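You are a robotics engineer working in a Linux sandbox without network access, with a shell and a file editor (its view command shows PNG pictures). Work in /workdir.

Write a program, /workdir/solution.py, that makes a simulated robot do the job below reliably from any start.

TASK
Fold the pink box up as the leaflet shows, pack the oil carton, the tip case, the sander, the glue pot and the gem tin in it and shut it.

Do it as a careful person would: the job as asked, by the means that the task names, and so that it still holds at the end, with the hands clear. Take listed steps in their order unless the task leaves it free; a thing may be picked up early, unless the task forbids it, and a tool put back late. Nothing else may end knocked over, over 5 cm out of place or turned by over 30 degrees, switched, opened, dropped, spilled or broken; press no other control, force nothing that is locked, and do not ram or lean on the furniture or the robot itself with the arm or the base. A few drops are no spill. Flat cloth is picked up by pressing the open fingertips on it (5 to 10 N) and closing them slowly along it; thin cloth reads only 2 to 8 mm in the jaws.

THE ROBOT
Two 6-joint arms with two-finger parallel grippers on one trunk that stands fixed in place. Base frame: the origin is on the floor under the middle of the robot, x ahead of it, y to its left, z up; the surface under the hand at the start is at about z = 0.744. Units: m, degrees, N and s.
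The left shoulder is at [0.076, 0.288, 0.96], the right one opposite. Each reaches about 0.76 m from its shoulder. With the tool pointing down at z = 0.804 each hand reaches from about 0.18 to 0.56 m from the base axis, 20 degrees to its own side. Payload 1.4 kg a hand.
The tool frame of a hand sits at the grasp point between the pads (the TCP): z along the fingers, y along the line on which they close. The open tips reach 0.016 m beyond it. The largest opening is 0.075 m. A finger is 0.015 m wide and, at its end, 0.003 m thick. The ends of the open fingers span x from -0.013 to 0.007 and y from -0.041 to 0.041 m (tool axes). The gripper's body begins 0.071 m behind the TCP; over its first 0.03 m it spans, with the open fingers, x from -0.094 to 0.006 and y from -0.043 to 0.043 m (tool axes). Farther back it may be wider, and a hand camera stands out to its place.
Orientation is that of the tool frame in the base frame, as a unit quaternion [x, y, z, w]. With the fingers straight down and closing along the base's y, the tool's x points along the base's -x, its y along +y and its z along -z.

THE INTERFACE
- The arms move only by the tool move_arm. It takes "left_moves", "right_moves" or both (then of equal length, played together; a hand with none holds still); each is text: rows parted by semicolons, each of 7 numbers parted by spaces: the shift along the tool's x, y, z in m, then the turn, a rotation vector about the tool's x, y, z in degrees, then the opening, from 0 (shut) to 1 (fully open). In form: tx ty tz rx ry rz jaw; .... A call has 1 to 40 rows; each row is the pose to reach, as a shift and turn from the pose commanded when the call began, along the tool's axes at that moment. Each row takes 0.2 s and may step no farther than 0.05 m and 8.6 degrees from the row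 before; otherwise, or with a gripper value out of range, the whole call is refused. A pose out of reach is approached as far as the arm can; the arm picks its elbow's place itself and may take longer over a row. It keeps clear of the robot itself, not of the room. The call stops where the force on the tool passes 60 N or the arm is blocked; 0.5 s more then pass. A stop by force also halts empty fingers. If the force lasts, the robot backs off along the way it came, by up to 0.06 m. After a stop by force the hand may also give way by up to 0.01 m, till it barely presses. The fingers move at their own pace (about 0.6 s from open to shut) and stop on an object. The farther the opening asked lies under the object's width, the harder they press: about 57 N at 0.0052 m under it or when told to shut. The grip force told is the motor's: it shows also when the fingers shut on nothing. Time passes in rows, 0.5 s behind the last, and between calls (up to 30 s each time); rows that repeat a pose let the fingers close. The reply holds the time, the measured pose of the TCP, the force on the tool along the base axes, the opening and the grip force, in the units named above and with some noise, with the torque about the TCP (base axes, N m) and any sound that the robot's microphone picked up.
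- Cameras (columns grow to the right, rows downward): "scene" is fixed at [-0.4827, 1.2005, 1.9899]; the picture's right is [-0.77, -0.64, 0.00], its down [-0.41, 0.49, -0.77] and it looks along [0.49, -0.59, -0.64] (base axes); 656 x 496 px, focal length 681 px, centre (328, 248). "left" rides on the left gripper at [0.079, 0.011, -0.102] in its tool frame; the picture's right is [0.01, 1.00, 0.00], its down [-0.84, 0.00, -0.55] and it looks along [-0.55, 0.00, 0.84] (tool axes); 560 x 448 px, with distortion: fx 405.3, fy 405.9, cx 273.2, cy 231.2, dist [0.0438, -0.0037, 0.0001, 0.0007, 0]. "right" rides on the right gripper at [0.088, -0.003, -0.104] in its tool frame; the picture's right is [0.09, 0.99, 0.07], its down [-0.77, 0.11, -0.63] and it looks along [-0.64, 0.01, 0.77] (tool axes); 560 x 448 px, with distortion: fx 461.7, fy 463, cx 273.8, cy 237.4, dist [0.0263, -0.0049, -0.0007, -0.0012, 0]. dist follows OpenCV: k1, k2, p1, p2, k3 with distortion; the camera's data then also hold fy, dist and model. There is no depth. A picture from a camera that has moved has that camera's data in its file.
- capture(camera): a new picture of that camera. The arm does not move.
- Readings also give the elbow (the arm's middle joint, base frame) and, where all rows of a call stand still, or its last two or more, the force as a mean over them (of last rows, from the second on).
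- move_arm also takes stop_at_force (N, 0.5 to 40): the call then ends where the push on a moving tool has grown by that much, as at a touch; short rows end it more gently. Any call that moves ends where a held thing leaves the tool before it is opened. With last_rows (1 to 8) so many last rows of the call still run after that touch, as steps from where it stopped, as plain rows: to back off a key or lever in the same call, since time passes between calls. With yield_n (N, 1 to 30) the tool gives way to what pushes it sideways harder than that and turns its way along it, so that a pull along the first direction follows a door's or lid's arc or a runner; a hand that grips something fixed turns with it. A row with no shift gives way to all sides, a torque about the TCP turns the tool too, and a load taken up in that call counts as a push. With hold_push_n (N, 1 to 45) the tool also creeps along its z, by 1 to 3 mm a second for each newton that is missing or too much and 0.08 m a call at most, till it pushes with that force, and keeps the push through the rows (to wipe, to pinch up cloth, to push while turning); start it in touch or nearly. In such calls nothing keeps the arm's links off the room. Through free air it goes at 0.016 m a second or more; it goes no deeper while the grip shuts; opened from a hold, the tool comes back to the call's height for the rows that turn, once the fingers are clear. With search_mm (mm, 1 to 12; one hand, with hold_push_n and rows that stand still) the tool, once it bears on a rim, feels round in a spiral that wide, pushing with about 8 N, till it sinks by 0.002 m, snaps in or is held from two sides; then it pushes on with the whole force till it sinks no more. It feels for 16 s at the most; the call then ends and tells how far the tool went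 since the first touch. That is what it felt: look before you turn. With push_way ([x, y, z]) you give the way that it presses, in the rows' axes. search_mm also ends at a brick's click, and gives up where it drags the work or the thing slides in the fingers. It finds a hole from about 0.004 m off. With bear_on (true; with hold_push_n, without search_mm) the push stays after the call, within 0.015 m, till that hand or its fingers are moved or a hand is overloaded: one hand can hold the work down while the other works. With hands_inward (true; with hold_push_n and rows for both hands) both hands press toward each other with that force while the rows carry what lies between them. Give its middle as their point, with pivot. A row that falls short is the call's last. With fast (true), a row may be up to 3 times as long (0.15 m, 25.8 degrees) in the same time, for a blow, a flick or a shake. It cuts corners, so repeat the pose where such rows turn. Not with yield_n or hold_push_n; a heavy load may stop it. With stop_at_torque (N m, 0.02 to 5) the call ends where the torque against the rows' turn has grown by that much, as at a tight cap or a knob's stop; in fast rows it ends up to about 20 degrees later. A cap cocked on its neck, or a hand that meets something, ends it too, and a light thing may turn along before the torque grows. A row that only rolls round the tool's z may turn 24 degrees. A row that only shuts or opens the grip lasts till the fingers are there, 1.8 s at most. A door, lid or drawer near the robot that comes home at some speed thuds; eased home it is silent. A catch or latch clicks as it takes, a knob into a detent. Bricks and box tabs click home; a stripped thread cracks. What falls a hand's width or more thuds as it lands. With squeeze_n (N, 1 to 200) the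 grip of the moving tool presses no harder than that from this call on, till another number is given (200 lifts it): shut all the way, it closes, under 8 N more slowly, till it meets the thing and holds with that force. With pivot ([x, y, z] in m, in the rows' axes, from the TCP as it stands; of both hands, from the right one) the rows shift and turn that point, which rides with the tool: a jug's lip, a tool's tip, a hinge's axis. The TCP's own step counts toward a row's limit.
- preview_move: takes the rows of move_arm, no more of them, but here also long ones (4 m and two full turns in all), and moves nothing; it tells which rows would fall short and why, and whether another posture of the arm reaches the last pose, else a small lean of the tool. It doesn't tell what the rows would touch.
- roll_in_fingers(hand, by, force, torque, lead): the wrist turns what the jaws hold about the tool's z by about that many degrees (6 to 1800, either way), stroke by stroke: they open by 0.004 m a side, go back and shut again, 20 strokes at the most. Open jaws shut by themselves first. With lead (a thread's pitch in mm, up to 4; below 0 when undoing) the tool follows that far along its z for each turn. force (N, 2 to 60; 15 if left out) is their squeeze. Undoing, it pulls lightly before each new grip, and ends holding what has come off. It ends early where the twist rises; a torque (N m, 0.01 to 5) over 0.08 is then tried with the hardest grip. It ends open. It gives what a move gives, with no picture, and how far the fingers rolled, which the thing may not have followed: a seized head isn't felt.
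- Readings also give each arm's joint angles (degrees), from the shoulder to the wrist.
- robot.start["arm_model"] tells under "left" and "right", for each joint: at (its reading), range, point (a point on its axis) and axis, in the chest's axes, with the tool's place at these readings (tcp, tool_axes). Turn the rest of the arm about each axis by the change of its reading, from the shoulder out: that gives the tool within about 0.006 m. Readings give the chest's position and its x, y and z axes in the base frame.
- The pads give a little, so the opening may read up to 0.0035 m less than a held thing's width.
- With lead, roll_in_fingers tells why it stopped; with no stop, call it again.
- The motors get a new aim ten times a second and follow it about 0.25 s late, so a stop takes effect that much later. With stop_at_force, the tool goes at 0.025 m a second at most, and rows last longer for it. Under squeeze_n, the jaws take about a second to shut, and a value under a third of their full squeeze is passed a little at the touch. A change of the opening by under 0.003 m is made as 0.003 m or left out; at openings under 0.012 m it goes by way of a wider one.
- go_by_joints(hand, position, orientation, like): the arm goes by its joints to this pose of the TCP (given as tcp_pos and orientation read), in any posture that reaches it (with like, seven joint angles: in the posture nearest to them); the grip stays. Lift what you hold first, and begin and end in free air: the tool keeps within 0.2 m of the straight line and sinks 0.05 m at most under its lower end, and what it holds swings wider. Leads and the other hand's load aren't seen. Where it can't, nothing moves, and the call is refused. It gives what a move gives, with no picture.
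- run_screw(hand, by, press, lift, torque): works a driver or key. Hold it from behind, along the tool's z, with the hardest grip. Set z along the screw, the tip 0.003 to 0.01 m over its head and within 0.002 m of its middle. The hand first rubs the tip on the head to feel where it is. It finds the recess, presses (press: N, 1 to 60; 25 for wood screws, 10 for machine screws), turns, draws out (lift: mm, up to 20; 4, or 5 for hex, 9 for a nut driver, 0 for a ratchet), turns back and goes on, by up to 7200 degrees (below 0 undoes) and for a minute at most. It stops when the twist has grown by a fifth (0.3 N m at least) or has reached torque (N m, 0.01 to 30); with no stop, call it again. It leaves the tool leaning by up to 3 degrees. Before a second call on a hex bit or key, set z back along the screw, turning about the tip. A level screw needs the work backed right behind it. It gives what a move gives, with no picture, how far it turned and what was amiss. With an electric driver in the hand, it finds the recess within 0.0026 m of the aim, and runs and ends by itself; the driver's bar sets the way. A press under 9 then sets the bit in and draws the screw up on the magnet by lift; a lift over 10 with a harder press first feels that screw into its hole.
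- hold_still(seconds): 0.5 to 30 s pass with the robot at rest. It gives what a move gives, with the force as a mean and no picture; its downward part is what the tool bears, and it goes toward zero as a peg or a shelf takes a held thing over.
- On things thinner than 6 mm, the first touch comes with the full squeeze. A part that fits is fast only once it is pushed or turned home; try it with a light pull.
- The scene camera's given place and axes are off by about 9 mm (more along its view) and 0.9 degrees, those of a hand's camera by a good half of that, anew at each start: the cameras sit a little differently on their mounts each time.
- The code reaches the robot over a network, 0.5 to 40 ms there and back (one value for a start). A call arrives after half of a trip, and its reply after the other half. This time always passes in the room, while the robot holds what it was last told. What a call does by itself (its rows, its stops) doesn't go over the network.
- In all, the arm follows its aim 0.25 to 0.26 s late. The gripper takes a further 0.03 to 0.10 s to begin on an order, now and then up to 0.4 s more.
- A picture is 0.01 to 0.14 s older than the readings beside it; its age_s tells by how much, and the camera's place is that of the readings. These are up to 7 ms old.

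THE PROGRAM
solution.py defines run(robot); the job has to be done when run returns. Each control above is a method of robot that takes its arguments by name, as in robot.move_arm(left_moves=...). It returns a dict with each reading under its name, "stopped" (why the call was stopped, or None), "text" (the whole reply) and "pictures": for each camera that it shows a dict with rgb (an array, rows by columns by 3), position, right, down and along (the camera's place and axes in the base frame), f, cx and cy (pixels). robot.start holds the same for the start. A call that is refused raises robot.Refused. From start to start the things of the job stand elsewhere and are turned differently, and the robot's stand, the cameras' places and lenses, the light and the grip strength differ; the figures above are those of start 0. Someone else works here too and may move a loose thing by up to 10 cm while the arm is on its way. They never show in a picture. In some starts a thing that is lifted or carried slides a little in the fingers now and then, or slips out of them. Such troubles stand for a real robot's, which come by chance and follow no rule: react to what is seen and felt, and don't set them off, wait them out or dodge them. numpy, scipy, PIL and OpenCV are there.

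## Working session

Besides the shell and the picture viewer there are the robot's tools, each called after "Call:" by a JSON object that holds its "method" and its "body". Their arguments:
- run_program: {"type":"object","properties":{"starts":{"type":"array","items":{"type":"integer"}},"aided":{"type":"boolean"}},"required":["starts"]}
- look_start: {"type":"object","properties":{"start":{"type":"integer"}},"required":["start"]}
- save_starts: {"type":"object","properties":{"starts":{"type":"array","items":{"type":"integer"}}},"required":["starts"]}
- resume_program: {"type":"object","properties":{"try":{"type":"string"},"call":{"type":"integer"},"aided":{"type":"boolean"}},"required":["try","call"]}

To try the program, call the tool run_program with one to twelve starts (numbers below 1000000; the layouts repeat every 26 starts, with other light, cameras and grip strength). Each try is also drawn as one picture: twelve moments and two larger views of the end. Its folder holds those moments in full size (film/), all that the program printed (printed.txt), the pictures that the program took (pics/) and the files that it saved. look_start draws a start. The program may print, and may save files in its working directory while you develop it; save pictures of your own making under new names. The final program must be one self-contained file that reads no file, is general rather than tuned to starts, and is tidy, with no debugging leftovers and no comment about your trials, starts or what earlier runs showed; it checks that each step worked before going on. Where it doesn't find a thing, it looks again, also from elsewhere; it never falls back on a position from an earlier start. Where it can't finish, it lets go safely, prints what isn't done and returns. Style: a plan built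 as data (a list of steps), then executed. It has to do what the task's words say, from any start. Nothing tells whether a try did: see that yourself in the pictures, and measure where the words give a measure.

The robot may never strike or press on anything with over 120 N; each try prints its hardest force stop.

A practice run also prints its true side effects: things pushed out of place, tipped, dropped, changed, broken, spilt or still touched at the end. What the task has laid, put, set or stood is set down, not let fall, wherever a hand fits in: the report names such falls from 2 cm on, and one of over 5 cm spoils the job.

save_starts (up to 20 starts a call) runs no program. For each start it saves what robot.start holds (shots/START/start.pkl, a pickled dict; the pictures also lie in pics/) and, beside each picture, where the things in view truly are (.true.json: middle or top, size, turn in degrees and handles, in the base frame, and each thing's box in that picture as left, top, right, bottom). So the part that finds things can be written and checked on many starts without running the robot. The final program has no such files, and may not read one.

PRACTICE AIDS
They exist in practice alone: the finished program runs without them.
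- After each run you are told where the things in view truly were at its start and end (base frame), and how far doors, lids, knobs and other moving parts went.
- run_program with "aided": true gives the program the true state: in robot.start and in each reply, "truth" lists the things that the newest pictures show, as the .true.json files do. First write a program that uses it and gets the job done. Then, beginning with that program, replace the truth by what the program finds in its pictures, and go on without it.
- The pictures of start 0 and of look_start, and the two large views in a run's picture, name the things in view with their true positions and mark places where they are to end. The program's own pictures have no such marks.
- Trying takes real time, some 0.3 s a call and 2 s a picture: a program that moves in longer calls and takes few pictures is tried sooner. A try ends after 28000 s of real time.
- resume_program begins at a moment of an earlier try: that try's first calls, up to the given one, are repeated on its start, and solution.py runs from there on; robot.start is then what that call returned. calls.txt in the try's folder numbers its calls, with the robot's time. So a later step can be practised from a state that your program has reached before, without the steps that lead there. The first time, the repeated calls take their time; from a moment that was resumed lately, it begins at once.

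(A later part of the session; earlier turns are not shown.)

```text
truly, at the start (base frame, m): pink box middle [0.432, 0.185, 0.749], turned -98.0 degrees; oil carton middle [0.475, -0.04, 0.766], turned 128.0 degrees; pink box inside top [0.434, 0.184, 0.751], turned -98.0 degrees; tip case middle [0.459, -0.105, 0.765], turned -27.0 degrees; sander middle [0.418, -0.153, 0.766], turned 137.0 degrees; glue pot middle [0.398, -0.2, 0.765], turned -120.0 degrees; gem tin middle [0.329, -0.201, 0.765], turned 180.0 degrees; pink box right front ear middle [0.314, 0.08, 0.749], turned to -0.0 degrees (shut 90.0, open 0.0); pink box wall top middle [0.305, 0.203, 0.749], turned to -0.0 degrees (shut 90.0, open 0.0); pink box front wall middle [0.333, 0.199, 0.749], turned to -0.0 degrees (shut 90.0, open 0.0); pink box inner wall middle [0.279, 0.207, 0.749], turned to -0.0 degrees (shut 90.0, open 0.0); pink box right side middle [0.415, 0.065, 0.749], turned to 0.0 degrees (shut 90.0, open 0.0); pink box left front ear middle [0.348, 0.318, 0.749], turned to -0.0 degrees (shut 90.0, open 0.0); pink box left side middle [0.449, 0.304, 0.749], turned to 0.0 degrees (shut 90.0, open 0.0); pink box right back ear middle [0.514, 0.051, 0.749], turned to 0.0 degrees (shut 90.0, open 0.0); pink box back wall middle [0.532, 0.17, 0.749], turned to -0.0 degrees (shut 90.0, open 0.0)
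truly, at the end (base frame, m): pink box middle [0.361, 0.118, 0.749], turned -20.0 degrees; pink box wall top middle [0.335, 0.049, 0.798], turned to 86.7 degrees (shut 90.0, open 0.0); pink box lid middle [0.363, 0.125, 0.797], turned to 93.0 degrees (shut 90.0, open 0.0); pink box lid flap middle [0.338, 0.057, 0.777], turned to 86.7 degrees (shut 90.0, open 0.0); pink box inner wall middle [0.337, 0.053, 0.774], turned to 92.4 degrees (shut 90.0, open 0.0); pink box left front ear middle [0.272, 0.072, 0.774], turned to 89.6 degrees (shut 90.0, open 0.0); pink box front wall middle [0.334, 0.046, 0.773], turned to 89.4 degrees (shut 90.0, open 0.0); pink box left back ear middle [0.32, 0.211, 0.773], turned to 89.4 degrees (shut 90.0, open 0.0); pink box left lid wing middle [0.278, 0.153, 0.779], turned to 97.1 degrees (shut 90.0, open 0.0); pink box left side middle [0.27, 0.151, 0.773], turned to 89.5 degrees (shut 90.0, open 0.0); pink box back wall middle [0.387, 0.191, 0.773], turned to 87.4 degrees (shut 90.0, open 0.0); pink box right lid wing middle [0.447, 0.091, 0.778], turned to 93.3 degrees (shut 90.0, open 0.0); pink box right side middle [0.451, 0.086, 0.773], turned to 90.3 degrees (shut 90.0, open 0.0); kit goods board middle [0.412, -0.143, 0.752], turned -40.0 degrees
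truly, parts that move: pink box right front ear turns from 90 (shut) to 0 (open) degrees: -0 at the start, -16.5 to 172 on the way, 89.6 at the end; pink box wall top turns from 90 (shut) to 0 (open) degrees: -0 at the start, -0 to 96.9 on the way, 86.7 at the end; pink box front wall turns from 90 (shut) to 0 (open) degrees: -0 at the start, -1.6 to 91.2 on the way, 89.4 at the end; pink box inner wall turns from 90 (shut) to 0 (open) degrees: -0 at the start, -0 to 118 on the way, 92.4 at the end; pink box right side turns from 90 (shut) to 0 (open) degrees: 0 at the start, 0 to 142 on the way, 90.3 at the end; pink box left front ear turns from 90 (shut) to 0 (open) degrees: -0 at the start, -19.4 to 172 on the way, 89.6 at the end; pink box left side turns from 90 (shut) to 0 (open) degrees: 0 at the start, 0 to 143.1 on the way, 89.5 at the end; pink box right back ear turns from 90 (shut) to 0 (open) degrees: 0 at the start, -16.4 to 172 on the way, 89.4 at the end
blank: board or leaflet not in sight
The box is folded, packed and shut.

start 238: the program ran to its end; ended at 1529 s after 1101 calls; force stops 0; side effects: none; picture: runs/175_start238/film.png
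truly, at the start (base frame, m): pink box middle [0.387, 0.178, 0.734], turned -101.0 degrees; oil carton middle [0.349, -0.235, 0.75], turned -8.0 degrees; pink box inside top [0.388, 0.178, 0.736], turned -101.0 degrees; tip case middle [0.342, -0.169, 0.75], turned -158.0 degrees; sander middle [0.351, -0.109, 0.751], turned -19.0 degrees; glue pot middle [0.385, -0.033, 0.75], turned 23.0 degrees; gem tin middle [0.33, -0.059, 0.751], turned -121.0 degrees; pink box right side middle [0.364, 0.06, 0.734], turned to 0.0 degrees (shut 90.0, open 0.0); pink box right front ear middle [0.263, 0.079, 0.734], turned to -0.0 degrees (shut 90.0, open 0.0); kit goods board middle [0.358, -0.118, 0.737], turned 176.0 degrees; pink box front wall middle [0.288, 0.197, 0.734], turned to -0.0 degrees (shut 90.0, open 0.0); pink box wall top middle [0.261, 0.203, 0.734], turned to -0.0 degrees (shut 90.0, open 0.0); pink box right back ear middle [0.462, 0.041, 0.734], turned to 0.0 degrees (shut 90.0, open 0.0); pink box inner wall middle [0.234, 0.208, 0.734], turned to 0.0 degrees (shut 90.0, open 0.0); pink box back wall middle [0.486, 0.159, 0.734], turned to -0.0 degrees (shut 90.0, open 0.0); pink box left side middle [0.41, 0.296, 0.734], turned to 0.0 degrees (shut 90.0, open 0.0)
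truly, at the end (base frame, m): pink box middle [0.389, 0.137, 0.734], turned -12.0 degrees; pink box wall top middle [0.374, 0.065, 0.783], turned to 79.2 degrees (shut 90.0, open 0.0); pink box lid middle [0.391, 0.143, 0.783], turned to 91.5 degrees (shut 90.0, open 0.0); pink box lid flap middle [0.376, 0.073, 0.764], turned to 88.3 degrees (shut 90.0, open 0.0); pink box inner wall middle [0.375, 0.068, 0.76], turned to 99.8 degrees (shut 90.0, open 0.0); pink box front wall middle [0.373, 0.061, 0.758], turned to 89.5 degrees (shut 90.0, open 0.0); pink box left back ear middle [0.337, 0.223, 0.758], turned to 89.5 degrees (shut 90.0, open 0.0); pink box left lid wing middle [0.301, 0.159, 0.765], turned to 91.9 degrees (shut 90.0, open 0.0); pink box back wall middle [0.406, 0.212, 0.758], turned to 88.1 degrees (shut 90.0, open 0.0); pink box left side middle [0.295, 0.157, 0.758], turned to 89.5 degrees (shut 90.0, open 0.0); pink box right lid wing middle [0.479, 0.121, 0.765], turned to 93.4 degrees (shut 90.0, open 0.0); pink box right side middle [0.484, 0.116, 0.758], turned to 89.1 degrees (shut 90.0, open 0.0); kit goods board middle [0.356, -0.124, 0.737], turned 176.0 degrees; leaflet middle [0.59, 0.561, 0.865], turned -98.0 degrees
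truly, parts that move: pink box right side turns from 90 (shut) to 0 (open) degrees: 0 at the start, 0 to 144.3 on the way, 89.1 at the end; pink box right front ear turns from 90 (shut) to 0 (open) degrees: -0 at the start, -23 to 172 on the way, 89.6 at the end; pink box front wall turns from 90 (shut) to 0 (open) degrees: -0 at the start, -0.6 to 91.2 on the way, 89.5 at the end; pink box wall top turns from 90 (shut) to 0 (open) degrees: -0 at the start, -0 to 98.7 on the way, 79.2 at the end; pink box right back ear turns from 90 (shut) to 0 (open) degrees: 0 at the start, -22.9 to 172 on the way, 89.4 at the end; pink box inner wall turns from 90 (shut) to 0 (open) degrees: 0 at the start, 0 to 118.4 on the way, 99.8 at the end; pink box back wall turns from 90 (shut) to 0 (open) degrees: -0 at the start, -0.9 to 90.8 on the way, 88.1 at the end; pink box left side turns from 90 (shut) to 0 (open) degrees: 0 at the start, 0 to 143.2 on the way, 89.5 at the end
The box is folded, packed and shut.

start 239: the program ran to its end; ended at 1299 s after 920 calls; force stops 0; side effects: none; picture: runs/175_start239/film.png
truly, at the start (base frame, m): pink box middle [0.463, 0.114, 0.742], turned -84.0 degrees; oil carton middle [0.548, -0.236, 0.758], turned 41.0 degrees; pink box inside top [0.465, 0.115, 0.744], turned -84.0 degrees; tip case middle [0.488, -0.221, 0.757], turned -121.0 degrees; sander middle [0.447, -0.2, 0.758], turned 60.0 degrees; glue pot middle [0.396, -0.16, 0.757], turned 28.0 degrees; gem tin middle [0.372, -0.09, 0.757], turned 9.0 degrees; pink box inner wall middle [0.309, 0.097, 0.742], turned to 0.0 degrees (shut 90.0, open 0.0); pink box wall top middle [0.336, 0.1, 0.742], turned to -0.0 degrees (shut 90.0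, open 0.0); kit goods board middle [0.445, -0.178, 0.745], turned -130.0 degrees; pink box front wall middle [0.363, 0.103, 0.742], turned to -0.0 degrees (shut 90.0, open 0.0); pink box right front ear middle [0.374, -0.017, 0.742], turned to -0.0 degrees (shut 90.0, open 0.0); pink box left front ear middle [0.348, 0.223, 0.742], turned to -0.0 degrees (shut 90.0, open 0.0); pink box right side middle [0.476, -0.006, 0.742], turned to 0.0 degrees (shut 90.0, open 0.0); pink box left side middle [0.45, 0.234, 0.742], turned to 0.0 degrees (shut 90.0, open 0.0); pink box back wall middle [0.563, 0.125, 0.742], turned to -0.0 degrees (shut 90.0, open 0.0)
truly, at the end (base frame, m): pink box middle [0.368, 0.095, 0.742], turned -19.0 degrees; pink box wall top middle [0.344, 0.025, 0.79], turned to 87.4 degrees (shut 90.0, open 0.0); pink box lid middle [0.371, 0.102, 0.791], turned to 91.6 degrees (shut 90.0, open 0.0); pink box lid flap middle [0.347, 0.033, 0.773], turned to 87.9 degrees (shut 90.0, open 0.0); pink box inner wall middle [0.346, 0.029, 0.767], turned to 91.8 degrees (shut 90.0, open 0.0); pink box front wall middle [0.343, 0.022, 0.766], turned to 89.4 degrees (shut 90.0, open 0.0); pink box left back ear middle [0.327, 0.187, 0.766], turned to 89.4 degrees (shut 90.0, open 0.0); pink box left lid wing middle [0.284, 0.128, 0.773], turned to 93.0 degrees (shut 90.0, open 0.0); pink box back wall middle [0.394, 0.168, 0.766], turned to 87.3 degrees (shut 90.0, open 0.0); pink box left side middle [0.277, 0.127, 0.766], turned to 90.6 degrees (shut 90.0, open 0.0); pink box right lid wing middle [0.456, 0.069, 0.773], turned to 92.0 degrees (shut 90.0, open 0.0); pink box right side middle [0.46, 0.063, 0.766], turned to 90.1 degrees (shut 90.0, open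 0.0); kit goods board middle [0.446, -0.179, 0.745], turned -129.0 degrees
truly, parts that move: pink box inner wall turns from 90 (shut) to 0 (open) degrees: 0 at the start, 0 to 116.8 on the way, 91.8 at the end; pink box wall top turns from 90 (shut) to 0 (open) degrees: -0 at the start, -0 to 97.7 on the way, 87.4 at the end; pink box front wall turns from 90 (shut) to 0 (open) degrees: -0 at the start, -2.8 to 91.3 on the way, 89.4 at the end; pink box right front ear turns from 90 (shut) to 0 (open) degrees: -0 at the start, -18.7 to 172 on the way, 89.6 at the end; pink box left front ear turns from 90 (shut) to 0 (open) degrees: -0 at the start, -16.8 to 172 on the way, 89.6 at the end; pink box right side turns from 90 (shut) to 0 (open) degrees: 0 at the start, 0 to 142.8 on the way, 90.1 at the end; pink box left side turns from 90 (shut) to 0 (open) degrees: 0 at the start, 0 to 142.1 on the way, 90.6 at the end; pink box back wall turns from 90 (shut) to 0 (open) degrees: -0 at the start, -0.8 to 90.6 on the way, 87.3 at the end
The box is folded, packed and shut.

start 240: the program ran to its end; ended at 1373 s after 944 calls; force stops 0; side effects: none; picture: runs/175_start240/film.png
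truly, at the start (base frame, m): pink box middle [0.398, 0.118, 0.749], turned -105.0 degrees; oil carton middle [0.387, -0.199, 0.767], turned -55.0 degrees; pink box inside top [0.4, 0.118, 0.751], turned -105.0 degrees; tip case middle [0.44, -0.146, 0.766], turned -24.0 degrees; sander middle [0.358, -0.243, 0.767], turned -49.0 degrees; glue pot middle [0.333, -0.284, 0.766], turned 0.0 degrees; gem tin middle [0.237, -0.274, 0.767], turned 65.0 degrees; pink box right front ear middle [0.267, 0.029, 0.749], turned to -0.0 degrees (shut 90.0, open 0.0); pink box right side middle [0.366, 0.002, 0.749], turned to 0.0 degrees (shut 90.0, open 0.0); kit goods board middle [0.363, -0.219, 0.753], turned -51.0 degrees; pink box front wall middle [0.301, 0.145, 0.749], turned to -0.0 degrees (shut 90.0, open 0.0); pink box wall top middle [0.275, 0.152, 0.749], turned to -0.0 degrees (shut 90.0, open 0.0); pink box inner wall middle [0.249, 0.16, 0.749], turned to 0.0 degrees (shut 90.0, open 0.0); pink box right back ear middle [0.463, -0.025, 0.749], turned to 0.0 degrees (shut 90.0, open 0.0); pink box back wall middle [0.495, 0.091, 0.749], turned to -0.0 degrees (shut 90.0, open 0.0); pink box left front ear middle [0.332, 0.262, 0.749], turned to -0.0 degrees (shut 90.0, open 0.0)
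truly, at the end (base frame, m): pink box middle [0.354, 0.094, 0.749], turned -20.0 degrees; pink box wall top middle [0.329, 0.024, 0.798], turned to 87.0 degrees (shut 90.0, open 0.0); pink box lid flap middle [0.331, 0.032, 0.781], turned to 88.1 degrees (shut 90.0, open 0.0); pink box lid middle [0.356, 0.1, 0.799], turned to 91.3 degrees (shut 90.0, open 0.0); pink box inner wall middle [0.33, 0.028, 0.774], turned to 92.2 degrees (shut 90.0, open 0.0); pink box front wall middle [0.328, 0.021, 0.774], turned to 89.4 degrees (shut 90.0, open 0.0); pink box left back ear middle [0.313, 0.186, 0.773], turned to 89.4 degrees (shut 90.0, open 0.0); pink box left lid wing middle [0.27, 0.128, 0.781], turned to 96.4 degrees (shut 90.0, open 0.0); pink box left side middle [0.263, 0.126, 0.774], turned to 90.0 degrees (shut 90.0, open 0.0); pink box back wall middle [0.38, 0.167, 0.774], turned to 87.3 degrees (shut 90.0, open 0.0); pink box right lid wing middle [0.441, 0.066, 0.781], turned to 92.7 degrees (shut 90.0, open 0.0); pink box right side middle [0.444, 0.061, 0.774], turned to 90.4 degrees (shut 90.0, open 0.0); kit goods board middle [0.363, -0.219, 0.753], turned -51.0 degrees; leaflet middle [0.621, 0.472, 0.881], turned -86.0 degrees
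truly, parts that move: pink box right front ear turns from 90 (shut) to 0 (open) degrees: -0 at the start, -21.6 to 172 on the way, 89.6 at the end; pink box right side turns from 90 (shut) to 0 (open) degrees: 0 at the start, 0 to 143.8 on the way, 90.4 at the end; pink box front wall turns from 90 (shut) to 0 (open) degrees: -0 at the start, -0.8 to 91 on the way, 89.4 at the end; pink box wall top turns from 90 (shut) to 0 (open) degrees: -0 at the start, -0 to 97.3 on the way, 87 at the end; pink box inner wall turns from 90 (shut) to 0 (open) degrees: 0 at the start, 0 to 120 on the way, 92.2 at the end; pink box right back ear turns from 90 (shut) to 0 (open) degrees: 0 at the start, -21.5 to 172 on the way, 89.4 at the end; pink box back wall turns from 90 (shut) to 0 (open) degrees: -0 at the start, -1 to 90.6 on the way, 87.3 at the end; pink box left front ear turns from 90 (shut) to 0 (open) degrees: -0 at the start, -27.9 to 172 on the way, 89.6 at the end
tip case: the box has moved
The box is folded, packed and shut.

start 241: the program ran to its end; ended at 1975 s after 1929 calls; force stops 0; side effects: none; picture: runs/175_start241/film.png
truly, at the start (base frame, m): pink box middle [0.393, 0.118, 0.743], turned -94.0 degrees; oil carton middle [0.419, -0.286, 0.761], turned 7.0 degrees; pink box inside top [0.395, 0.118, 0.745], turned -94.0 degrees; tip case middle [0.385, -0.242, 0.76], turned 12.0 degrees; sander middle [0.383, -0.169, 0.76], turned -157.0 degrees; glue pot middle [0.345, -0.136, 0.76], turned 142.0 degrees; gem tin middle [0.349, -0.086, 0.76], turned -23.0 degrees; pink box front wall middle [0.293, 0.125, 0.743], turned to -0.0 degrees (shut 90.0, open 0.0); pink box wall top middle [0.265, 0.127, 0.743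], turned to -0.0 degrees (shut 90.0, open 0.0); pink box right front ear middle [0.282, 0.005, 0.743], turned to -0.0 degrees (shut 90.0, open 0.0); pink box inner wall middle [0.238, 0.129, 0.743], turned to -0.0 degrees (shut 90.0, open 0.0); pink box right side middle [0.384, -0.002, 0.743], turned to 0.0 degrees (shut 90.0, open 0.0); pink box left front ear middle [0.3, 0.246, 0.743], turned to -0.0 degrees (shut 90.0, open 0.0); pink box left side middle [0.402, 0.238, 0.743], turned to 0.0 degrees (shut 90.0, open 0.0); pink box back wall middle [0.494, 0.11, 0.743], turned to -0.0 degrees (shut 90.0, open 0.0); kit goods board middle [0.37, -0.194, 0.746], turned -163.0 degrees
truly, at the end (base frame, m): pink box middle [0.317, 0.1, 0.743], turned -49.0 degrees; oil carton middle [0.285, 0.105, 0.754], turned 131.0 degrees; pink box inside top [0.319, 0.101, 0.745], turned -49.0 degrees; tip case middle [0.37, 0.09, 0.753], turned 130.0 degrees; sander middle [0.325, 0.137, 0.754], turned -50.0 degrees; glue pot middle [0.326, 0.057, 0.753], turned -7.0 degrees; gem tin middle [0.348, 0.024, 0.753], turned 122.0 degrees; pink box lid flap middle [0.406, 0.176, 0.929], turned to 66.5 degrees (shut 90.0, open 0.0); pink box left lid wing middle [0.337, 0.237, 0.854], turned to 93.5 degrees (shut 90.0, open 0.0); pink box wall top middle [0.262, 0.052, 0.791], turned to 85.9 degrees (shut 90.0, open 0.0); pink box left side middle [0.254, 0.173, 0.767], turned to 90.2 degrees (shut 90.0, open 0.0); pink box lid middle [0.41, 0.18, 0.848], turned to 36.2 degrees (shut 90.0, open 0.0); pink box left front ear middle [0.218, 0.103, 0.767], turned to 89.6 degrees (shut 90.0, open 0.0); pink box inner wall middle [0.265, 0.055, 0.768], turned to 93.2 degrees (shut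 90.0, open 0.0); pink box front wall middle [0.259, 0.05, 0.767], turned to 89.4 degrees (shut 90.0, open 0.0); pink box left back ear middle [0.326, 0.199, 0.767], turned to 93.5 degrees (shut 90.0, open 0.0)
truly, parts that move: pink box front wall turns from 90 (shut) to 0 (open) degrees: -0 at the start, -0 to 91 on the way, 89.4 at the end; pink box wall top turns from 90 (shut) to 0 (open) degrees: -0 at the start, -0 to 97.8 on the way, 85.9 at the end; pink box right front ear turns from 90 (shut) to 0 (open) degrees: -0 at the start, -25 to 172 on the way, 89.6 at the end; pink box inner wall turns from 90 (shut) to 0 (open) degrees: -0 at the start, -0 to 120.4 on the way, 93.2 at the end; pink box right side turns from 90 (shut) to 0 (open) degrees: 0 at the start, 0 to 145.1 on the way, 90.1 at the end; pink box left front ear turns from 90 (shut) to 0 (open) degrees: -0 at the start, -27.8 to 172 on the way, 89.6 at the end; pink box left side turns from 90 (shut) to 0 (open) degrees: 0 at the start, 0 to 146.1 on the way, 90.2 at the end; pink box back wall turns from 90 (shut) to 0 (open) degrees: -0 at the start, -0.8 to 90.6 on the way, 44.8 at the end
gem tin: the gem tin is not to be seen from close by
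gem tin: the fingers missed the gem tin
gem tin: the gem tin is not where it was
gem tin: the gem tin is not where it was
gem tin: the fingers missed the gem tin
gem tin: the gem tin is not where it was
gem tin: the gem tin is not where it was
gem tin: the gem tin is not to be seen from close by
gem tin: the gem tin is not to be seen from close by
gem tin: the gem tin is not where it was
gem tin: the hands find no room
gem tin: the hands find no room
gem tin: the hands find no room
gem tin: the hands find no room
gem tin: the gem tin is not to be seen from close by
Not done: pack the gem tin; shut the lid

start 242: the program ran to its end; ended at 1635 s after 1197 calls; force stops 0; side effects: none; picture: runs/175_start242/film.png
truly, at the start (base frame, m): pink box middle [0.391, 0.229, 0.749], turned -79.0 degrees; oil carton middle [0.375, 0.027, 0.765], turned -145.0 degrees; pink box inside top [0.392, 0.229, 0.75], turned -79.0 degrees; tip case middle [0.417, -0.021, 0.764], turned -160.0 degrees; sander middle [0.464, -0.09, 0.765], turned -126.0 degrees; glue pot middle [0.533, -0.086, 0.764], turned 135.0 degrees; gem tin middle [0.513, -0.15, 0.765], turned 76.0 degrees; pink box front wall middle [0.292, 0.21, 0.749], turned to -0.0 degrees (shut 90.0, open 0.0); pink box wall top middle [0.265, 0.205, 0.749], turned to -0.0 degrees (shut 90.0, open 0.0); pink box inner wall middle [0.238, 0.2, 0.749], turned to -0.0 degrees (shut 90.0, open 0.0); pink box left front ear middle [0.268, 0.328, 0.749], turned to -0.0 degrees (shut 90.0, open 0.0); pink box left side middle [0.368, 0.347, 0.749], turned to 0.0 degrees (shut 90.0, open 0.0); pink box right front ear middle [0.312, 0.092, 0.749], turned to -0.0 degrees (shut 90.0, open 0.0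); pink box right side middle [0.413, 0.11, 0.749], turned to 0.0 degrees (shut 90.0, open 0.0); pink box back wall middle [0.49, 0.247, 0.749], turned to -0.0 degrees (shut 90.0, open 0.0); pink box left back ear middle [0.467, 0.366, 0.749], turned to 0.0 degrees (shut 90.0, open 0.0)
truly, at the end (base frame, m): pink box middle [0.377, 0.196, 0.749], turned -11.0 degrees; pink box inside top [0.378, 0.198, 0.75], turned -11.0 degrees; pink box wall top middle [0.364, 0.124, 0.797], turned to 88.6 degrees (shut 90.0, open 0.0); pink box lid middle [0.379, 0.203, 0.794], turned to 95.1 degrees (shut 90.0, open 0.0); pink box left front ear middle [0.298, 0.137, 0.773], turned to 89.6 degrees (shut 90.0, open 0.0); pink box inner wall middle [0.364, 0.128, 0.774], turned to 90.5 degrees (shut 90.0, open 0.0); pink box left back ear middle [0.322, 0.281, 0.773], turned to 89.4 degrees (shut 90.0, open 0.0); pink box front wall middle [0.363, 0.121, 0.773], turned to 89.4 degrees (shut 90.0, open 0.0); pink box lid flap middle [0.365, 0.132, 0.771], turned to 84.6 degrees (shut 90.0, open 0.0); pink box left lid wing middle [0.288, 0.218, 0.775], turned to 92.0 degrees (shut 90.0, open 0.0); pink box back wall middle [0.392, 0.273, 0.773], turned to 87.6 degrees (shut 90.0, open 0.0); pink box left side middle [0.282, 0.214, 0.773], turned to 89.7 degrees (shut 90.0, open 0.0); pink box right lid wing middle [0.468, 0.184, 0.775], turned to 93.2 degrees (shut 90.0, open 0.0); pink box right side middle [0.472, 0.179, 0.773], turned to 89.7 degrees (shut 90.0, open 0.0); kit goods board middle [0.466, -0.067, 0.752], turned 43.0 degrees
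truly, parts that move: pink box front wall turns from 90 (shut) to 0 (open) degrees: -0 at the start, -0 to 91.3 on the way, 89.4 at the end; pink box wall top turns from 90 (shut) to 0 (open) degrees: -0 at the start, -0 to 98.4 on the way, 88.6 at the end; pink box inner wall turns from 90 (shut) to 0 (open) degrees: -0 at the start, -0 to 116.6 on the way, 90.5 at the end; pink box left front ear turns from 90 (shut) to 0 (open) degrees: -0 at the start, -22.8 to 172 on the way, 89.6 at the end; pink box left side turns from 90 (shut) to 0 (open) degrees: 0 at the start, 0 to 144.3 on the way, 89.7 at the end; pink box right front ear turns from 90 (shut) to 0 (open) degrees: -0 at the start, -26.1 to 172 on the way, 89.6 at the end; pink box right side turns from 90 (shut) to 0 (open) degrees: 0 at the start, 0 to 145.6 on the way, 89.7 at the end; pink box back wall turns from 90 (shut) to 0 (open) degrees: -0 at the start, -0.9 to 90.7 on the way, 87.6 at the end
sander: the sander is not where it was
The box is folded, packed and shut.

start 243: the program ran to its end; ended at 1451 s after 1044 calls; force stops 0; side effects: none; picture: runs/175_start243/film.png
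truly, at the start (base frame, m): pink box middle [0.435, 0.111, 0.733], turned -93.0 degrees; oil carton middle [0.59, -0.158, 0.75], turned 111.0 degrees; pink box inside top [0.436, 0.111, 0.734], turned -93.0 degrees; tip case middle [0.511, -0.152, 0.749], turned 88.0 degrees; sander middle [0.46, -0.131, 0.749], turned 105.0 degrees; glue pot middle [0.414, -0.155, 0.749], turned -68.0 degrees; gem tin middle [0.382, -0.063, 0.749], turned -90.0 degrees; pink box front wall middle [0.334, 0.117, 0.733], turned to -0.0 degrees (shut 90.0, open 0.0); pink box wall top middle [0.307, 0.118, 0.733], turned to -0.0 degrees (shut 90.0, open 0.0); pink box inner wall middle [0.28, 0.119, 0.733], turned to 0.0 degrees (shut 90.0, open 0.0); pink box right front ear middle [0.326, -0.004, 0.733], turned to -0.0 degrees (shut 90.0, open 0.0); pink box right side middle [0.428, -0.009, 0.733], turned to 0.0 degrees (shut 90.0, open 0.0); pink box left front ear middle [0.339, 0.237, 0.733], turned to -0.0 degrees (shut 90.0, open 0.0); pink box left side middle [0.441, 0.232, 0.733], turned to 0.0 degrees (shut 90.0, open 0.0); pink box back wall middle [0.535, 0.106, 0.733], turned to -0.0 degrees (shut 90.0, open 0.0); pink box right back ear middle [0.528, -0.015, 0.733], turned to 0.0 degrees (shut 90.0, open 0.0)
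truly, at the end (base frame, m): pink box middle [0.356, 0.093, 0.733], turned -21.0 degrees; pink box wall top middle [0.33, 0.024, 0.781], turned to 88.6 degrees (shut 90.0, open 0.0); pink box lid middle [0.359, 0.1, 0.784], turned to 90.7 degrees (shut 90.0, open 0.0); pink box lid flap middle [0.333, 0.032, 0.767], turned to 88.6 degrees (shut 90.0, open 0.0); pink box inner wall middle [0.332, 0.028, 0.758], turned to 90.6 degrees (shut 90.0, open 0.0); pink box front wall middle [0.329, 0.021, 0.757], turned to 89.4 degrees (shut 90.0, open 0.0); pink box left back ear middle [0.317, 0.186, 0.757], turned to 89.5 degrees (shut 90.0, open 0.0); pink box left lid wing middle [0.273, 0.129, 0.765], turned to 93.4 degrees (shut 90.0, open 0.0); pink box back wall middle [0.384, 0.166, 0.757], turned to 87.2 degrees (shut 90.0, open 0.0); pink box left side middle [0.266, 0.127, 0.757], turned to 90.3 degrees (shut 90.0, open 0.0); pink box right lid wing middle [0.443, 0.064, 0.765], turned to 93.8 degrees (shut 90.0, open 0.0); pink box right side middle [0.447, 0.059, 0.757], turned to 90.1 degrees (shut 90.0, open 0.0); kit goods board middle [0.474, -0.141, 0.736], turned -110.0 degrees
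truly, parts that move: pink box front wall turns from 90 (shut) to 0 (open) degrees: -0 at the start, -3.2 to 90.6 on the way, 89.4 at the end; pink box wall top turns from 90 (shut) to 0 (open) degrees: -0 at the start, -0 to 97.7 on the way, 88.6 at the end; pink box inner wall turns from 90 (shut) to 0 (open) degrees: 0 at the start, -0.8 to 120.7 on the way, 90.6 at the end; pink box right front ear turns from 90 (shut) to 0 (open) degrees: -0 at the start, -27.8 to 172 on the way, 89.6 at the end; pink box right side turns from 90 (shut) to 0 (open) degrees: 0 at the start, 0 to 146.1 on the way, 90.1 at the end; pink box left front ear turns from 90 (shut) to 0 (open) degrees: -0 at the start, -19.8 to 172 on the way, 89.6 at the end; pink box left side turns from 90 (shut) to 0 (open) degrees: 0 at the start, 0 to 143.3 on the way, 90.3 at the end; pink box back wall turns from 90 (shut) to 0 (open) degrees: -0 at the start, -0.9 to 90.6 on the way, 87.2 at the end
oil carton: the tip case has slipped out on the way
The box is folded, packed and shut.

start 244: the program ran to its end; ended at 1348 s after 927 calls; force stops 0; side effects: none; picture: runs/175_start244/film.png
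truly, at the start (base frame, m): pink box middle [0.38, 0.153, 0.738], turned -79.0 degrees; oil carton middle [0.572, -0.078, 0.754], turned 77.0 degrees; pink box inside top [0.381, 0.153, 0.739], turned -79.0 degrees; tip case middle [0.512, -0.09, 0.753], turned 87.0 degrees; sander middle [0.446, -0.109, 0.754], turned -120.0 degrees; glue pot middle [0.375, -0.122, 0.754], turned -83.0 degrees; gem tin middle [0.345, -0.063, 0.755], turned 113.0 degrees; pink box front wall middle [0.281, 0.133, 0.738], turned to -0.0 degrees (shut 90.0, open 0.0); pink box wall top middle [0.254, 0.128, 0.738], turned to -0.0 degrees (shut 90.0, open 0.0); pink box right front ear middle [0.303, 0.014, 0.738], turned to -0.0 degrees (shut 90.0, open 0.0); pink box inner wall middle [0.228, 0.122, 0.738], turned to -0.0 degrees (shut 90.0, open 0.0); pink box right side middle [0.403, 0.034, 0.738], turned to 0.0 degrees (shut 90.0, open 0.0); pink box left front ear middle [0.256, 0.251, 0.738], turned to -0.0 degrees (shut 90.0, open 0.0); pink box left side middle [0.356, 0.271, 0.738], turned to 0.0 degrees (shut 90.0, open 0.0); pink box back wall middle [0.479, 0.172, 0.738], turned to -0.0 degrees (shut 90.0, open 0.0); pink box right back ear middle [0.502, 0.054, 0.738], turned to 0.0 degrees (shut 90.0, open 0.0)
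truly, at the end (base frame, m): pink box middle [0.361, 0.114, 0.738], turned -21.0 degrees; pink box wall top middle [0.335, 0.045, 0.786], turned to 89.2 degrees (shut 90.0, open 0.0); pink box lid middle [0.363, 0.12, 0.787], turned to 91.4 degrees (shut 90.0, open 0.0); pink box lid flap middle [0.338, 0.053, 0.769], turned to 88.0 degrees (shut 90.0, open 0.0); pink box inner wall middle [0.336, 0.048, 0.762], turned to 90.0 degrees (shut 90.0, open 0.0); pink box front wall middle [0.333, 0.042, 0.762], turned to 89.4 degrees (shut 90.0, open 0.0); pink box left lid wing middle [0.277, 0.149, 0.769], turned to 94.0 degrees (shut 90.0, open 0.0); pink box left back ear middle [0.322, 0.207, 0.762], turned to 89.4 degrees (shut 90.0, open 0.0); pink box right lid wing middle [0.447, 0.085, 0.769], turned to 92.3 degrees (shut 90.0, open 0.0); pink box left side middle [0.271, 0.148, 0.762], turned to 90.3 degrees (shut 90.0, open 0.0); pink box back wall middle [0.389, 0.186, 0.762], turned to 87.3 degrees (shut 90.0, open 0.0); pink box right side middle [0.451, 0.079, 0.762], turned to 90.0 degrees (shut 90.0, open 0.0); kit goods board middle [0.464, -0.093, 0.741], turned -87.0 degrees
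truly, parts that move: pink box front wall turns from 90 (shut) to 0 (open) degrees: -0 at the start, -0.7 to 91.2 on the way, 89.4 at the end; pink box wall top turns from 90 (shut) to 0 (open) degrees: -0 at the start, -0 to 97.8 on the way, 89.2 at the end; pink box right front ear turns from 90 (shut) to 0 (open) degrees: -0 at the start, -18.8 to 172 on the way, 89.6 at the end; pink box inner wall turns from 90 (shut) to 0 (open) degrees: -0 at the start, -0 to 116.9 on the way, 90 at the end; pink box right side turns from 90 (shut) to 0 (open) degrees: 0 at the start, 0 to 142.9 on the way, 90 at the end; pink box left front ear turns from 90 (shut) to 0 (open) degrees: -0 at the start, -22.2 to 172 on the way, 89.6 at the end; pink box left side turns from 90 (shut) to 0 (open) degrees: 0 at the start, 0 to 144.1 on the way, 90.3 at the end; pink box back wall turns from 90 (shut) to 0 (open) degrees: -0 at the start, -1.2 to 90.6 on the way, 87.3 at the end
The box is folded, packed and shut.

start 245: the program ran to its end; ended at 1564 s after 1123 calls; force stops 0; side effects: none; picture: runs/175_start245/film.png
truly, at the start (base frame, m): pink box middle [0.395, 0.171, 0.739], turned -84.0 degrees; oil carton middle [0.435, -0.043, 0.755], turned 101.0 degrees; pink box inside top [0.397, 0.171, 0.74], turned -84.0 degrees; tip case middle [0.494, -0.051, 0.755], turned -64.0 degrees; sander middle [0.552, -0.029, 0.756], turned 148.0 degrees; glue pot middle [0.333, -0.014, 0.755], turned -30.0 degrees; gem tin middle [0.384, -0.095, 0.755], turned -144.0 degrees; pink box front wall middle [0.295, 0.16, 0.739], turned to -0.0 degrees (shut 90.0, open 0.0); pink box left front ear middle [0.28, 0.279, 0.739], turned to -0.0 degrees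 (shut 90.0, open 0.0); pink box wall top middle [0.268, 0.157, 0.739], turned to -0.0 degrees (shut 90.0, open 0.0); pink box left side middle [0.382, 0.291, 0.739], turned to 0.0 degrees (shut 90.0, open 0.0); pink box inner wall middle [0.241, 0.154, 0.739], turned to -0.0 degrees (shut 90.0, open 0.0); pink box back wall middle [0.495, 0.183, 0.739], turned to -0.0 degrees (shut 90.0, open 0.0); pink box left back ear middle [0.481, 0.302, 0.739], turned to 0.0 degrees (shut 90.0, open 0.0); pink box right front ear middle [0.307, 0.04, 0.739], turned to -0.0 degrees (shut 90.0, open 0.0); pink box right side middle [0.409, 0.051, 0.739], turned to 0.0 degrees (shut 90.0, open 0.0)
truly, at the end (base frame, m): pink box middle [0.36, 0.136, 0.739], turned -20.0 degrees; pink box wall top middle [0.334, 0.067, 0.787], turned to 88.8 degrees (shut 90.0, open 0.0); pink box lid middle [0.362, 0.143, 0.786], turned to 93.6 degrees (shut 90.0, open 0.0); pink box lid flap middle [0.337, 0.075, 0.765], turned to 86.1 degrees (shut 90.0, open 0.0); pink box inner wall middle [0.335, 0.071, 0.764], turned to 90.4 degrees (shut 90.0, open 0.0); pink box front wall middle [0.333, 0.064, 0.763], turned to 89.4 degrees (shut 90.0, open 0.0); pink box left front ear middle [0.271, 0.091, 0.763], turned to 89.6 degrees (shut 90.0, open 0.0); pink box left back ear middle [0.32, 0.229, 0.763], turned to 89.4 degrees (shut 90.0, open 0.0); pink box left lid wing middle [0.276, 0.172, 0.767], turned to 93.3 degrees (shut 90.0, open 0.0); pink box back wall middle [0.387, 0.209, 0.763], turned to 87.5 degrees (shut 90.0, open 0.0); pink box left side middle [0.269, 0.17, 0.763], turned to 90.0 degrees (shut 90.0, open 0.0); pink box right lid wing middle [0.447, 0.108, 0.767], turned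 to 91.0 degrees (shut 90.0, open 0.0); pink box right side middle [0.45, 0.102, 0.763], turned to 90.4 degrees (shut 90.0, open 0.0); kit goods board middle [0.452, -0.047, 0.742], turned -89.0 degrees
truly, parts that move: pink box front wall turns from 90 (shut) to 0 (open) degrees: -0 at the start, -0.7 to 91.3 on the way, 89.4 at the end; pink box left front ear turns from 90 (shut) to 0 (open) degrees: -0 at the start, -18.7 to 172 on the way, 89.6 at the end; pink box wall top turns from 90 (shut) to 0 (open) degrees: -0 at the start, -0 to 94.1 on the way, 88.8 at the end; pink box left side turns from 90 (shut) to 0 (open) degrees: 0 at the start, 0 to 142.8 on the way, 90 at the end; pink box inner wall turns from 90 (shut) to 0 (open) degrees: -0 at the start, -0 to 118.4 on the way, 90.4 at the end; pink box back wall turns from 90 (shut) to 0 (open) degrees: -0 at the start, -1.4 to 90.7 on the way, 87.5 at the end; pink box left back ear turns from 90 (shut) to 0 (open) degrees: 0 at the start, -7 to 172 on the way, 89.4 at the end; pink box right front ear turns from 90 (shut) to 0 (open) degrees: -0 at the start, -19.3 to 172 on the way, 89.6 at the end
sander: the sander has slipped out
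The box is folded, packed and shut.
```

```bash
cd /workdir; cp solution.py tmp/final_175.py; rm -rf tmp/src_175; cp -r src tmp/src_175; ls runs/175_start234 runs/175_start234/film; ls runs/175_start234/pics | wc -l; sed -n '690,770p' runs/175_start234/calls.txt | awk '{printf "%s:%s:%s ", $1,$2,$4}'; echo; ls runs/175_start234/pics/*.png | tail -75 | xargs -n1 basename | tr '\n' ' '; cat $(ls runs/175_start234/pics/*.json | tail -1)
```

```text
runs/175_start234:
calls.txt
film
film.png
pics
printed.txt
solution.py

runs/175_start234/film:
00_0s.png
01_130s.png
02_330s.png
03_560s.png
04_701s.png
05_850s.png
06_923s.png
07_986s.png
08_1040s.png
09_1110s.png
10_1169s.png
11_1307s.png
504
690:963.2:preview_move 691:963.3:preview_move 692:964.2:preview_move 693:964.3:preview_move 694:968.2:move_arm 695:968.2:capture 696:968.3:capture 697:968.4:capture 698:968.5:capture 699:970.1:move_arm 700:971.3:move_arm 701:972.4:move_arm 702:975.6:move_arm 703:977.4:move_arm 704:979.1:move_arm 705:979.9:move_arm 706:982.2:preview_move 707:986.2:move_arm 708:986.2:capture 709:986.3:capture 710:986.4:capture 711:987.3:move_arm 712:989.2:move_arm 713:990.4:move_arm 714:992.9:move_arm 715:993.5:preview_move 716:993.6:preview_move 717:1000.4:move_arm 718:1000.4:capture 719:1000.5:capture 720:1000.5:capture 721:1001.7:preview_move 722:1001.8:preview_move 723:1002.9:preview_move 724:1003.0:preview_move 725:1008.3:move_arm 726:1008.4:capture 727:1008.4:capture 728:1008.5:capture 729:1008.6:capture 730:1010.2:move_arm 731:1011.3:move_arm 732:1012.5:move_arm 733:1015.6:move_arm 734:1017.4:move_arm 735:1019.1:move_arm 736:1019.9:move_arm 737:1022.1:preview_move 738:1026.4:move_arm 739:1026.5:capture 740:1026.5:capture 741:1026.6:capture 742:1027.5:move_arm 743:1029.5:move_arm 744:1030.6:move_arm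 745:1033.2:move_arm 746:1033.9:preview_move 747:1034.0:preview_move 748:1040.1:move_arm 749:1040.2:capture 750:1040.2:capture 751:1040.3:capture 752:1042.0:preview_move 753:1042.1:preview_move 754:1042.7:preview_move 755:1042.8:preview_move 756:1048.9:move_arm 757:1049.0:capture 758:1049.0:capture 759:1049.1:capture 760:1049.3:capture 761:1051.1:move_arm 762:1052.2:move_arm 763:1053.4:move_arm 764:1056.5:move_arm 765:1058.3:move_arm 766:1060.1:move_arm 767:1060.8:move_arm 768:1063.4:preview_move 769:1067.1:move_arm 770:1067.2:capture 
646_scene.png 651_left.png 652_right.png 653_scene.png 662_left.png 663_right.png 664_scene.png 668_left.png 669_right.png 670_scene.png 674_left.png 675_right.png 676_scene.png 680_left.png 681_right.png 682_scene.png 688_left.png 689_right.png 690_scene.png 691_right.png 704_left.png 705_right.png 706_scene.png 714_left.png 715_right.png 716_scene.png 725_left.png 726_right.png 727_scene.png 728_right.png 738_left.png 739_right.png 740_scene.png 748_left.png 749_right.png 750_scene.png 756_left.png 757_right.png 758_scene.png 759_right.png 769_left.png 770_right.png 771_scene.png 779_left.png 780_right.png 781_scene.png 787_left.png 788_right.png 789_scene.png 790_right.png 800_left.png 801_right.png 802_scene.png 810_left.png 811_right.png 812_scene.png 842_left.png 843_right.png 844_scene.png 848_left.png 849_right.png 850_scene.png 851_right.png 861_left.png 862_right.png 863_scene.png 871_left.png 872_right.png 873_scene.png 889_left.png 890_right.png 891_scene.png 921_left.png 922_right.png 923_scene.png {"position": [-0.0551, 1.0941, 1.7537], "right": [-0.9105, -0.4136, 0.0], "down": [-0.289, 0.6363, -0.7153], "along": [0.2958, -0.6512, -0.6989], "f": 681.4, "cx": 328.0, "cy": 248.0, "age_s": 0.119}
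```

```bash
cd /workdir && cat src/c_rig.py
```

```text
@dataclass
class Aim:
    """Where a point of the tool is to be, and the force with which it is to push there.

    While a move is being chosen, places and axes are stacks: one entry for each candidate."""

    at: np.ndarray
    axes: np.ndarray
    jaw: float = 0.0
    force: np.ndarray = field(default_factory=lambda: np.zeros(3))
    point: np.ndarray = field(default_factory=TIP.copy)

    def about(self, point):
        return replace(self, at=self.at + self.axes @ (point - self.point), point=point)

    def shifted(self, by):
        return replace(self, at=self.at + by, force=np.zeros(3))

    def carried(self, old, new):
        """The same aim at a box that has since been moved."""
        turn = rot(Z, new.turn - old.turn)
        return replace(self, at=new.origin + (self.at - old.origin) @ turn.T, axes=turn @ self.axes)

    def pick(self, index):
        return replace(self, at=self.at[index] if self.at.ndim > 1 else self.at, axes=self.axes[index])

    @property
    def pose(self):
        return self.at - self.axes @ self.point, self.axes


class Rig:
    """Both arms, commanded by aims in the base frame."""

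    FRICTION = np.array([0.1, 0.5, 0.25, 0.3, 0.2, 0.3])  # degrees by which a joint trails

    def __init__(self, robot):
        self.robot, self.reply = robot, robot.start
        self.arm = {h: Arm(robot.start, h) for h in HANDS}
        self.offset = {h: np.zeros(6) for h in HANDS}  # true joint angles less their readings
        self.sent = {h: self.reading(h) for h in HANDS}
        self.lead = {h: np.zeros(6) for h in HANDS}
        self.aim = {h: Aim(self.where(h), self.axes(h), 1.0) for h in HANDS}
        self.squeeze, self.clicks = 200, 0
        self.adrift = False  # after a stop, the poses that the robot counts from are known only roughly

    def reading(self, hand):
        return (np.array(self.reply[hand + "_tcp_pos"]),
                Rotation.from_quat(self.reply[hand + "_orientation"]).as_matrix())

    def joints(self, hand):
        arm, (tcp, axes) = self.arm[hand], self.reading(hand)
        q = arm.inverse(tcp + arm.shift, axes)[0]
        return q + arm.sag(q)

    def axes(self, hand):
        return self.arm[hand].forward(self.joints(hand) + self.offset[hand])[1]

    def where(self, hand, point=TIP):
        tcp, axes = self.arm[hand].forward(self.joints(hand) + self.offset[hand])
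        return tcp + axes @ point

    def gap(self, hand):
        return self.reply[hand + "_gripper_width"]

    def course(self, hand, first, last, rows):
        """Poses to command on the straight way between two aims."""
        arm, first = self.arm[hand], first.about(last.point)
        s = np.linspace(0, 1, rows + 1)[:, None]
        at = first.at + s * (last.at - first.at)
        axes = first.axes @ unrotvec(s * rotvec(first.axes.T @ last.axes))
        q = arm.inverse(at - axes @ last.point, axes)[0]
        return self.command(hand, q, arm.strain(q, at, first.force + s * (last.force - first.force)),
                            first.jaw + s[:, 0] * (last.jaw - first.jaw))

    def command(self, hand, q, strain, jaws):
        """Poses to command so that the joints, soft and with friction, pass through these angles."""
        steps, q = np.diff(q, axis=0), (q + strain)[1:]
        for k, step in enumerate(steps):
            self.lead[hand] = np.clip(self.lead[hand] + 2 * step, -self.FRICTION, self.FRICTION)
            q[k] += self.lead[hand]
        return list(zip(*self.commanded(hand, q), jaws[1:]))

    def commanded(self, hand, q):
        """The pose to ask for, so that the joints' aims are truly these angles."""
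        arm = self.arm[hand]
        q = q - arm.sag(q) - self.offset[hand]
        tcp, axes = arm.forward(np.clip(q, arm.limits[:, 0] + 0.5, arm.limits[:, 1] - 0.5))
        return tcp - arm.shift, axes

    def travel(self, route, aims):
        """Take the arms through rows of joint angles (left, then right) to these aims."""
        if self.adrift:
            self.anchor()
        poses = {h: self.command(h, route[:, HANDS.index(h)], 0, [a.jaw] * len(route)) for h, a in aims.items()}
        self.aim.update(aims)
        self.send(poses)

    def move(self, aims, speed=0.08, rows=1):
        """Take each hand through its aim or list of aims, in at least so many rows for each."""
        ways = {h: a if isinstance(a, list) else [a] for h, a in aims.items()}
        poses = {h: [] for h in ways}
        for k in range(max(map(len, ways.values()))):
            ends = {h: way[min(k, len(way) - 1)] for h, way in ways.items()}
            need = [rows]
            for h, end in ends.items():
                now = self.aim[h].about(end.point)
                need += [np.linalg.norm(end.at - now.at) / (0.2 * speed),
                         np.degrees(np.linalg.norm(rotvec(now.axes.T @ end.axes))) / 7.5,
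                         np.linalg.norm(end.force - now.force) / 5]
            for h, end in ends.items():
                poses[h] += self.course(h, self.aim[h], end, int(np.ceil(max(need))))
                self.aim[h] = end
        self.send(poses)

    def settle(self, hand, aims):
        """Go through these aims, making up for what the joints' friction leaves, till held up. Returns the last miss."""
        offset = np.zeros(3)
        for aim in aims:
            offset[2] = 0
            for _ in range(4):
                self.move({hand: replace(aim, at=aim.at + offset)}, 0.04, 3)
                miss = aim.at - self.where(hand, aim.point)
                if aim.force.any() or abs(miss).max() < 0.0025:
                    break
                offset = np.clip(offset + 0.7 * miss, -0.008, 0.008)
            if miss[2] < -0.011:
                break
        return miss

    def insist(self, hand, aims):
        """Go through these aims, pushing harder or softer till the hand truly gets to each.

        What it needs more along one aim's push, it needs along the next one's too."""
        extra, most = np.zeros(3), np.array([5, 5, 15])
        for before, aim in zip(aims[:1] + aims, aims):
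            extra = np.clip(extra @ unit(before.force) * unit(aim.force), -most, most)
            for _ in range(9):
                self.move({hand: replace(aim, force=aim.force + extra)}, 0.06, 3)
                miss = aim.at - self.where(hand, aim.point)
                extra = np.clip(extra + miss * [150, 150, 300 if miss[2] < 0 else 150], -most, most)
                if abs(miss).max() < 0.004:
                    break

    def spell(self, hand, poses):
        """Rows of text for poses; the rotation vectors run on smoothly beyond half a turn."""
        (origin, axes), last, rows = self.sent[hand], np.zeros(3), []
        for place, turned, jaw in poses:
            turn = np.degrees(rotvec(axes.T @ turned))
            last = min(turn, turn - 360 * turn / max(np.linalg.norm(turn), 1e-9), key=lambda t: np.linalg.norm(t - last))
            rows.append(" ".join(f"{v:.5f}" for v in (*(place - origin) @ axes, *last, jaw)))
        return "; ".join(rows)

    def allows(self, route, ways, spare=0.0):
        """Whether the robot's own check lets the arms take this route and then these ways, with room to spare to its body."""
        moves = {}
        for h, way in ways.items():
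            q = [*route[np.unique(np.linspace(1, len(route) - 1, 40 - len(way)).astype(int)), HANDS.index(h)],
                 *(self.arm[h].led(replace(aim, at=aim.at - spare * X)) for aim in way)]
            moves[h + "_moves"] = self.spell(h, [(*self.commanded(h, row), way[0].jaw) for row in q])
        try:
            return "fall short" not in self.robot.preview_move(**moves)["text"]
        except self.robot.Refused:
            return False

    def send(self, poses):
        """Play commanded poses, split so that no row and no call is too long."""
        count = max(map(len, poses.values()))
        rows, before = [], dict(self.sent)
        for row in zip(*(poses.get(h, [(*self.sent[h], self.aim[h].jaw)] * count) for h in HANDS)):
            row = dict(zip(HANDS, row))
            steps = {h: (p - before[h][0], rotvec(before[h][1].T @ r)) for h, (p, r, _) in row.items()}
            parts = 1 + int(max(max(np.linalg.norm(d) / 0.049, np.degrees(np.linalg.norm(t)) / 8.4)
                                for d, t in steps.values()))
            for s in np.arange(1, parts + 1) / parts:
                rows.append({h: (before[h][0] + s * d, before[h][1] @ unrotvec(s * t), row[h][2])
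                             for h, (d, t) in steps.items()})
            before = row
        for k in range(0, len(rows), 40):
            moves = {h + "_moves": self.spell(h, [row[h] for row in rows[k:k + 40]]) for h in HANDS}
            self.reply = self.robot.move_arm(**moves, squeeze_n=self.squeeze)
            self.sent = {h: pose[:2] for h, pose in rows[k:k + 40][-1].items()}
            self.clicks += self.reply["text"].count("click")
            if self.reply["stopped"] or "out of reach" in self.reply["text"]:
                return self.carry_on(rows[k:])

    def carry_on(self, rows):
        """After a call that ended early: go on if only the card has left the fingers."""
        why = self.reply["stopped"] or "a pose was out of reach"
        harmless = re.search(r"row (\d+).*left the tool", why)
        self.sent, self.adrift = {h: self.reading(h) for h in HANDS}, True
        if not harmless:
            self.relax()
            raise Failed(why)
        self.send({h: [row[h] for row in rows[int(harmless[1]) - 1:]] for h in HANDS})

    def anchor(self):
        """Command the last poses outright."""
        with suppress(self.robot.Refused):
            for h, (place, axes) in self.sent.items():
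                self.reply = self.robot.go_by_joints(hand=h, position=place.tolist(), like=self.reply[h + "_joint angles"],
                                                     orientation=Rotation.from_matrix(axes).as_quat().tolist())
            self.adrift = False

    def relax(self):
        """Command both hands to where they are."""
        self.sent = {h: self.reading(h) for h in HANDS}
        self.aim = {h: Aim(self.where(h), self.axes(h), min(self.gap(h) / OPENING, 1)) for h in HANDS}
        self.anchor()

    def wait(self, seconds):
        self.reply = self.robot.hold_still(seconds=seconds)
```

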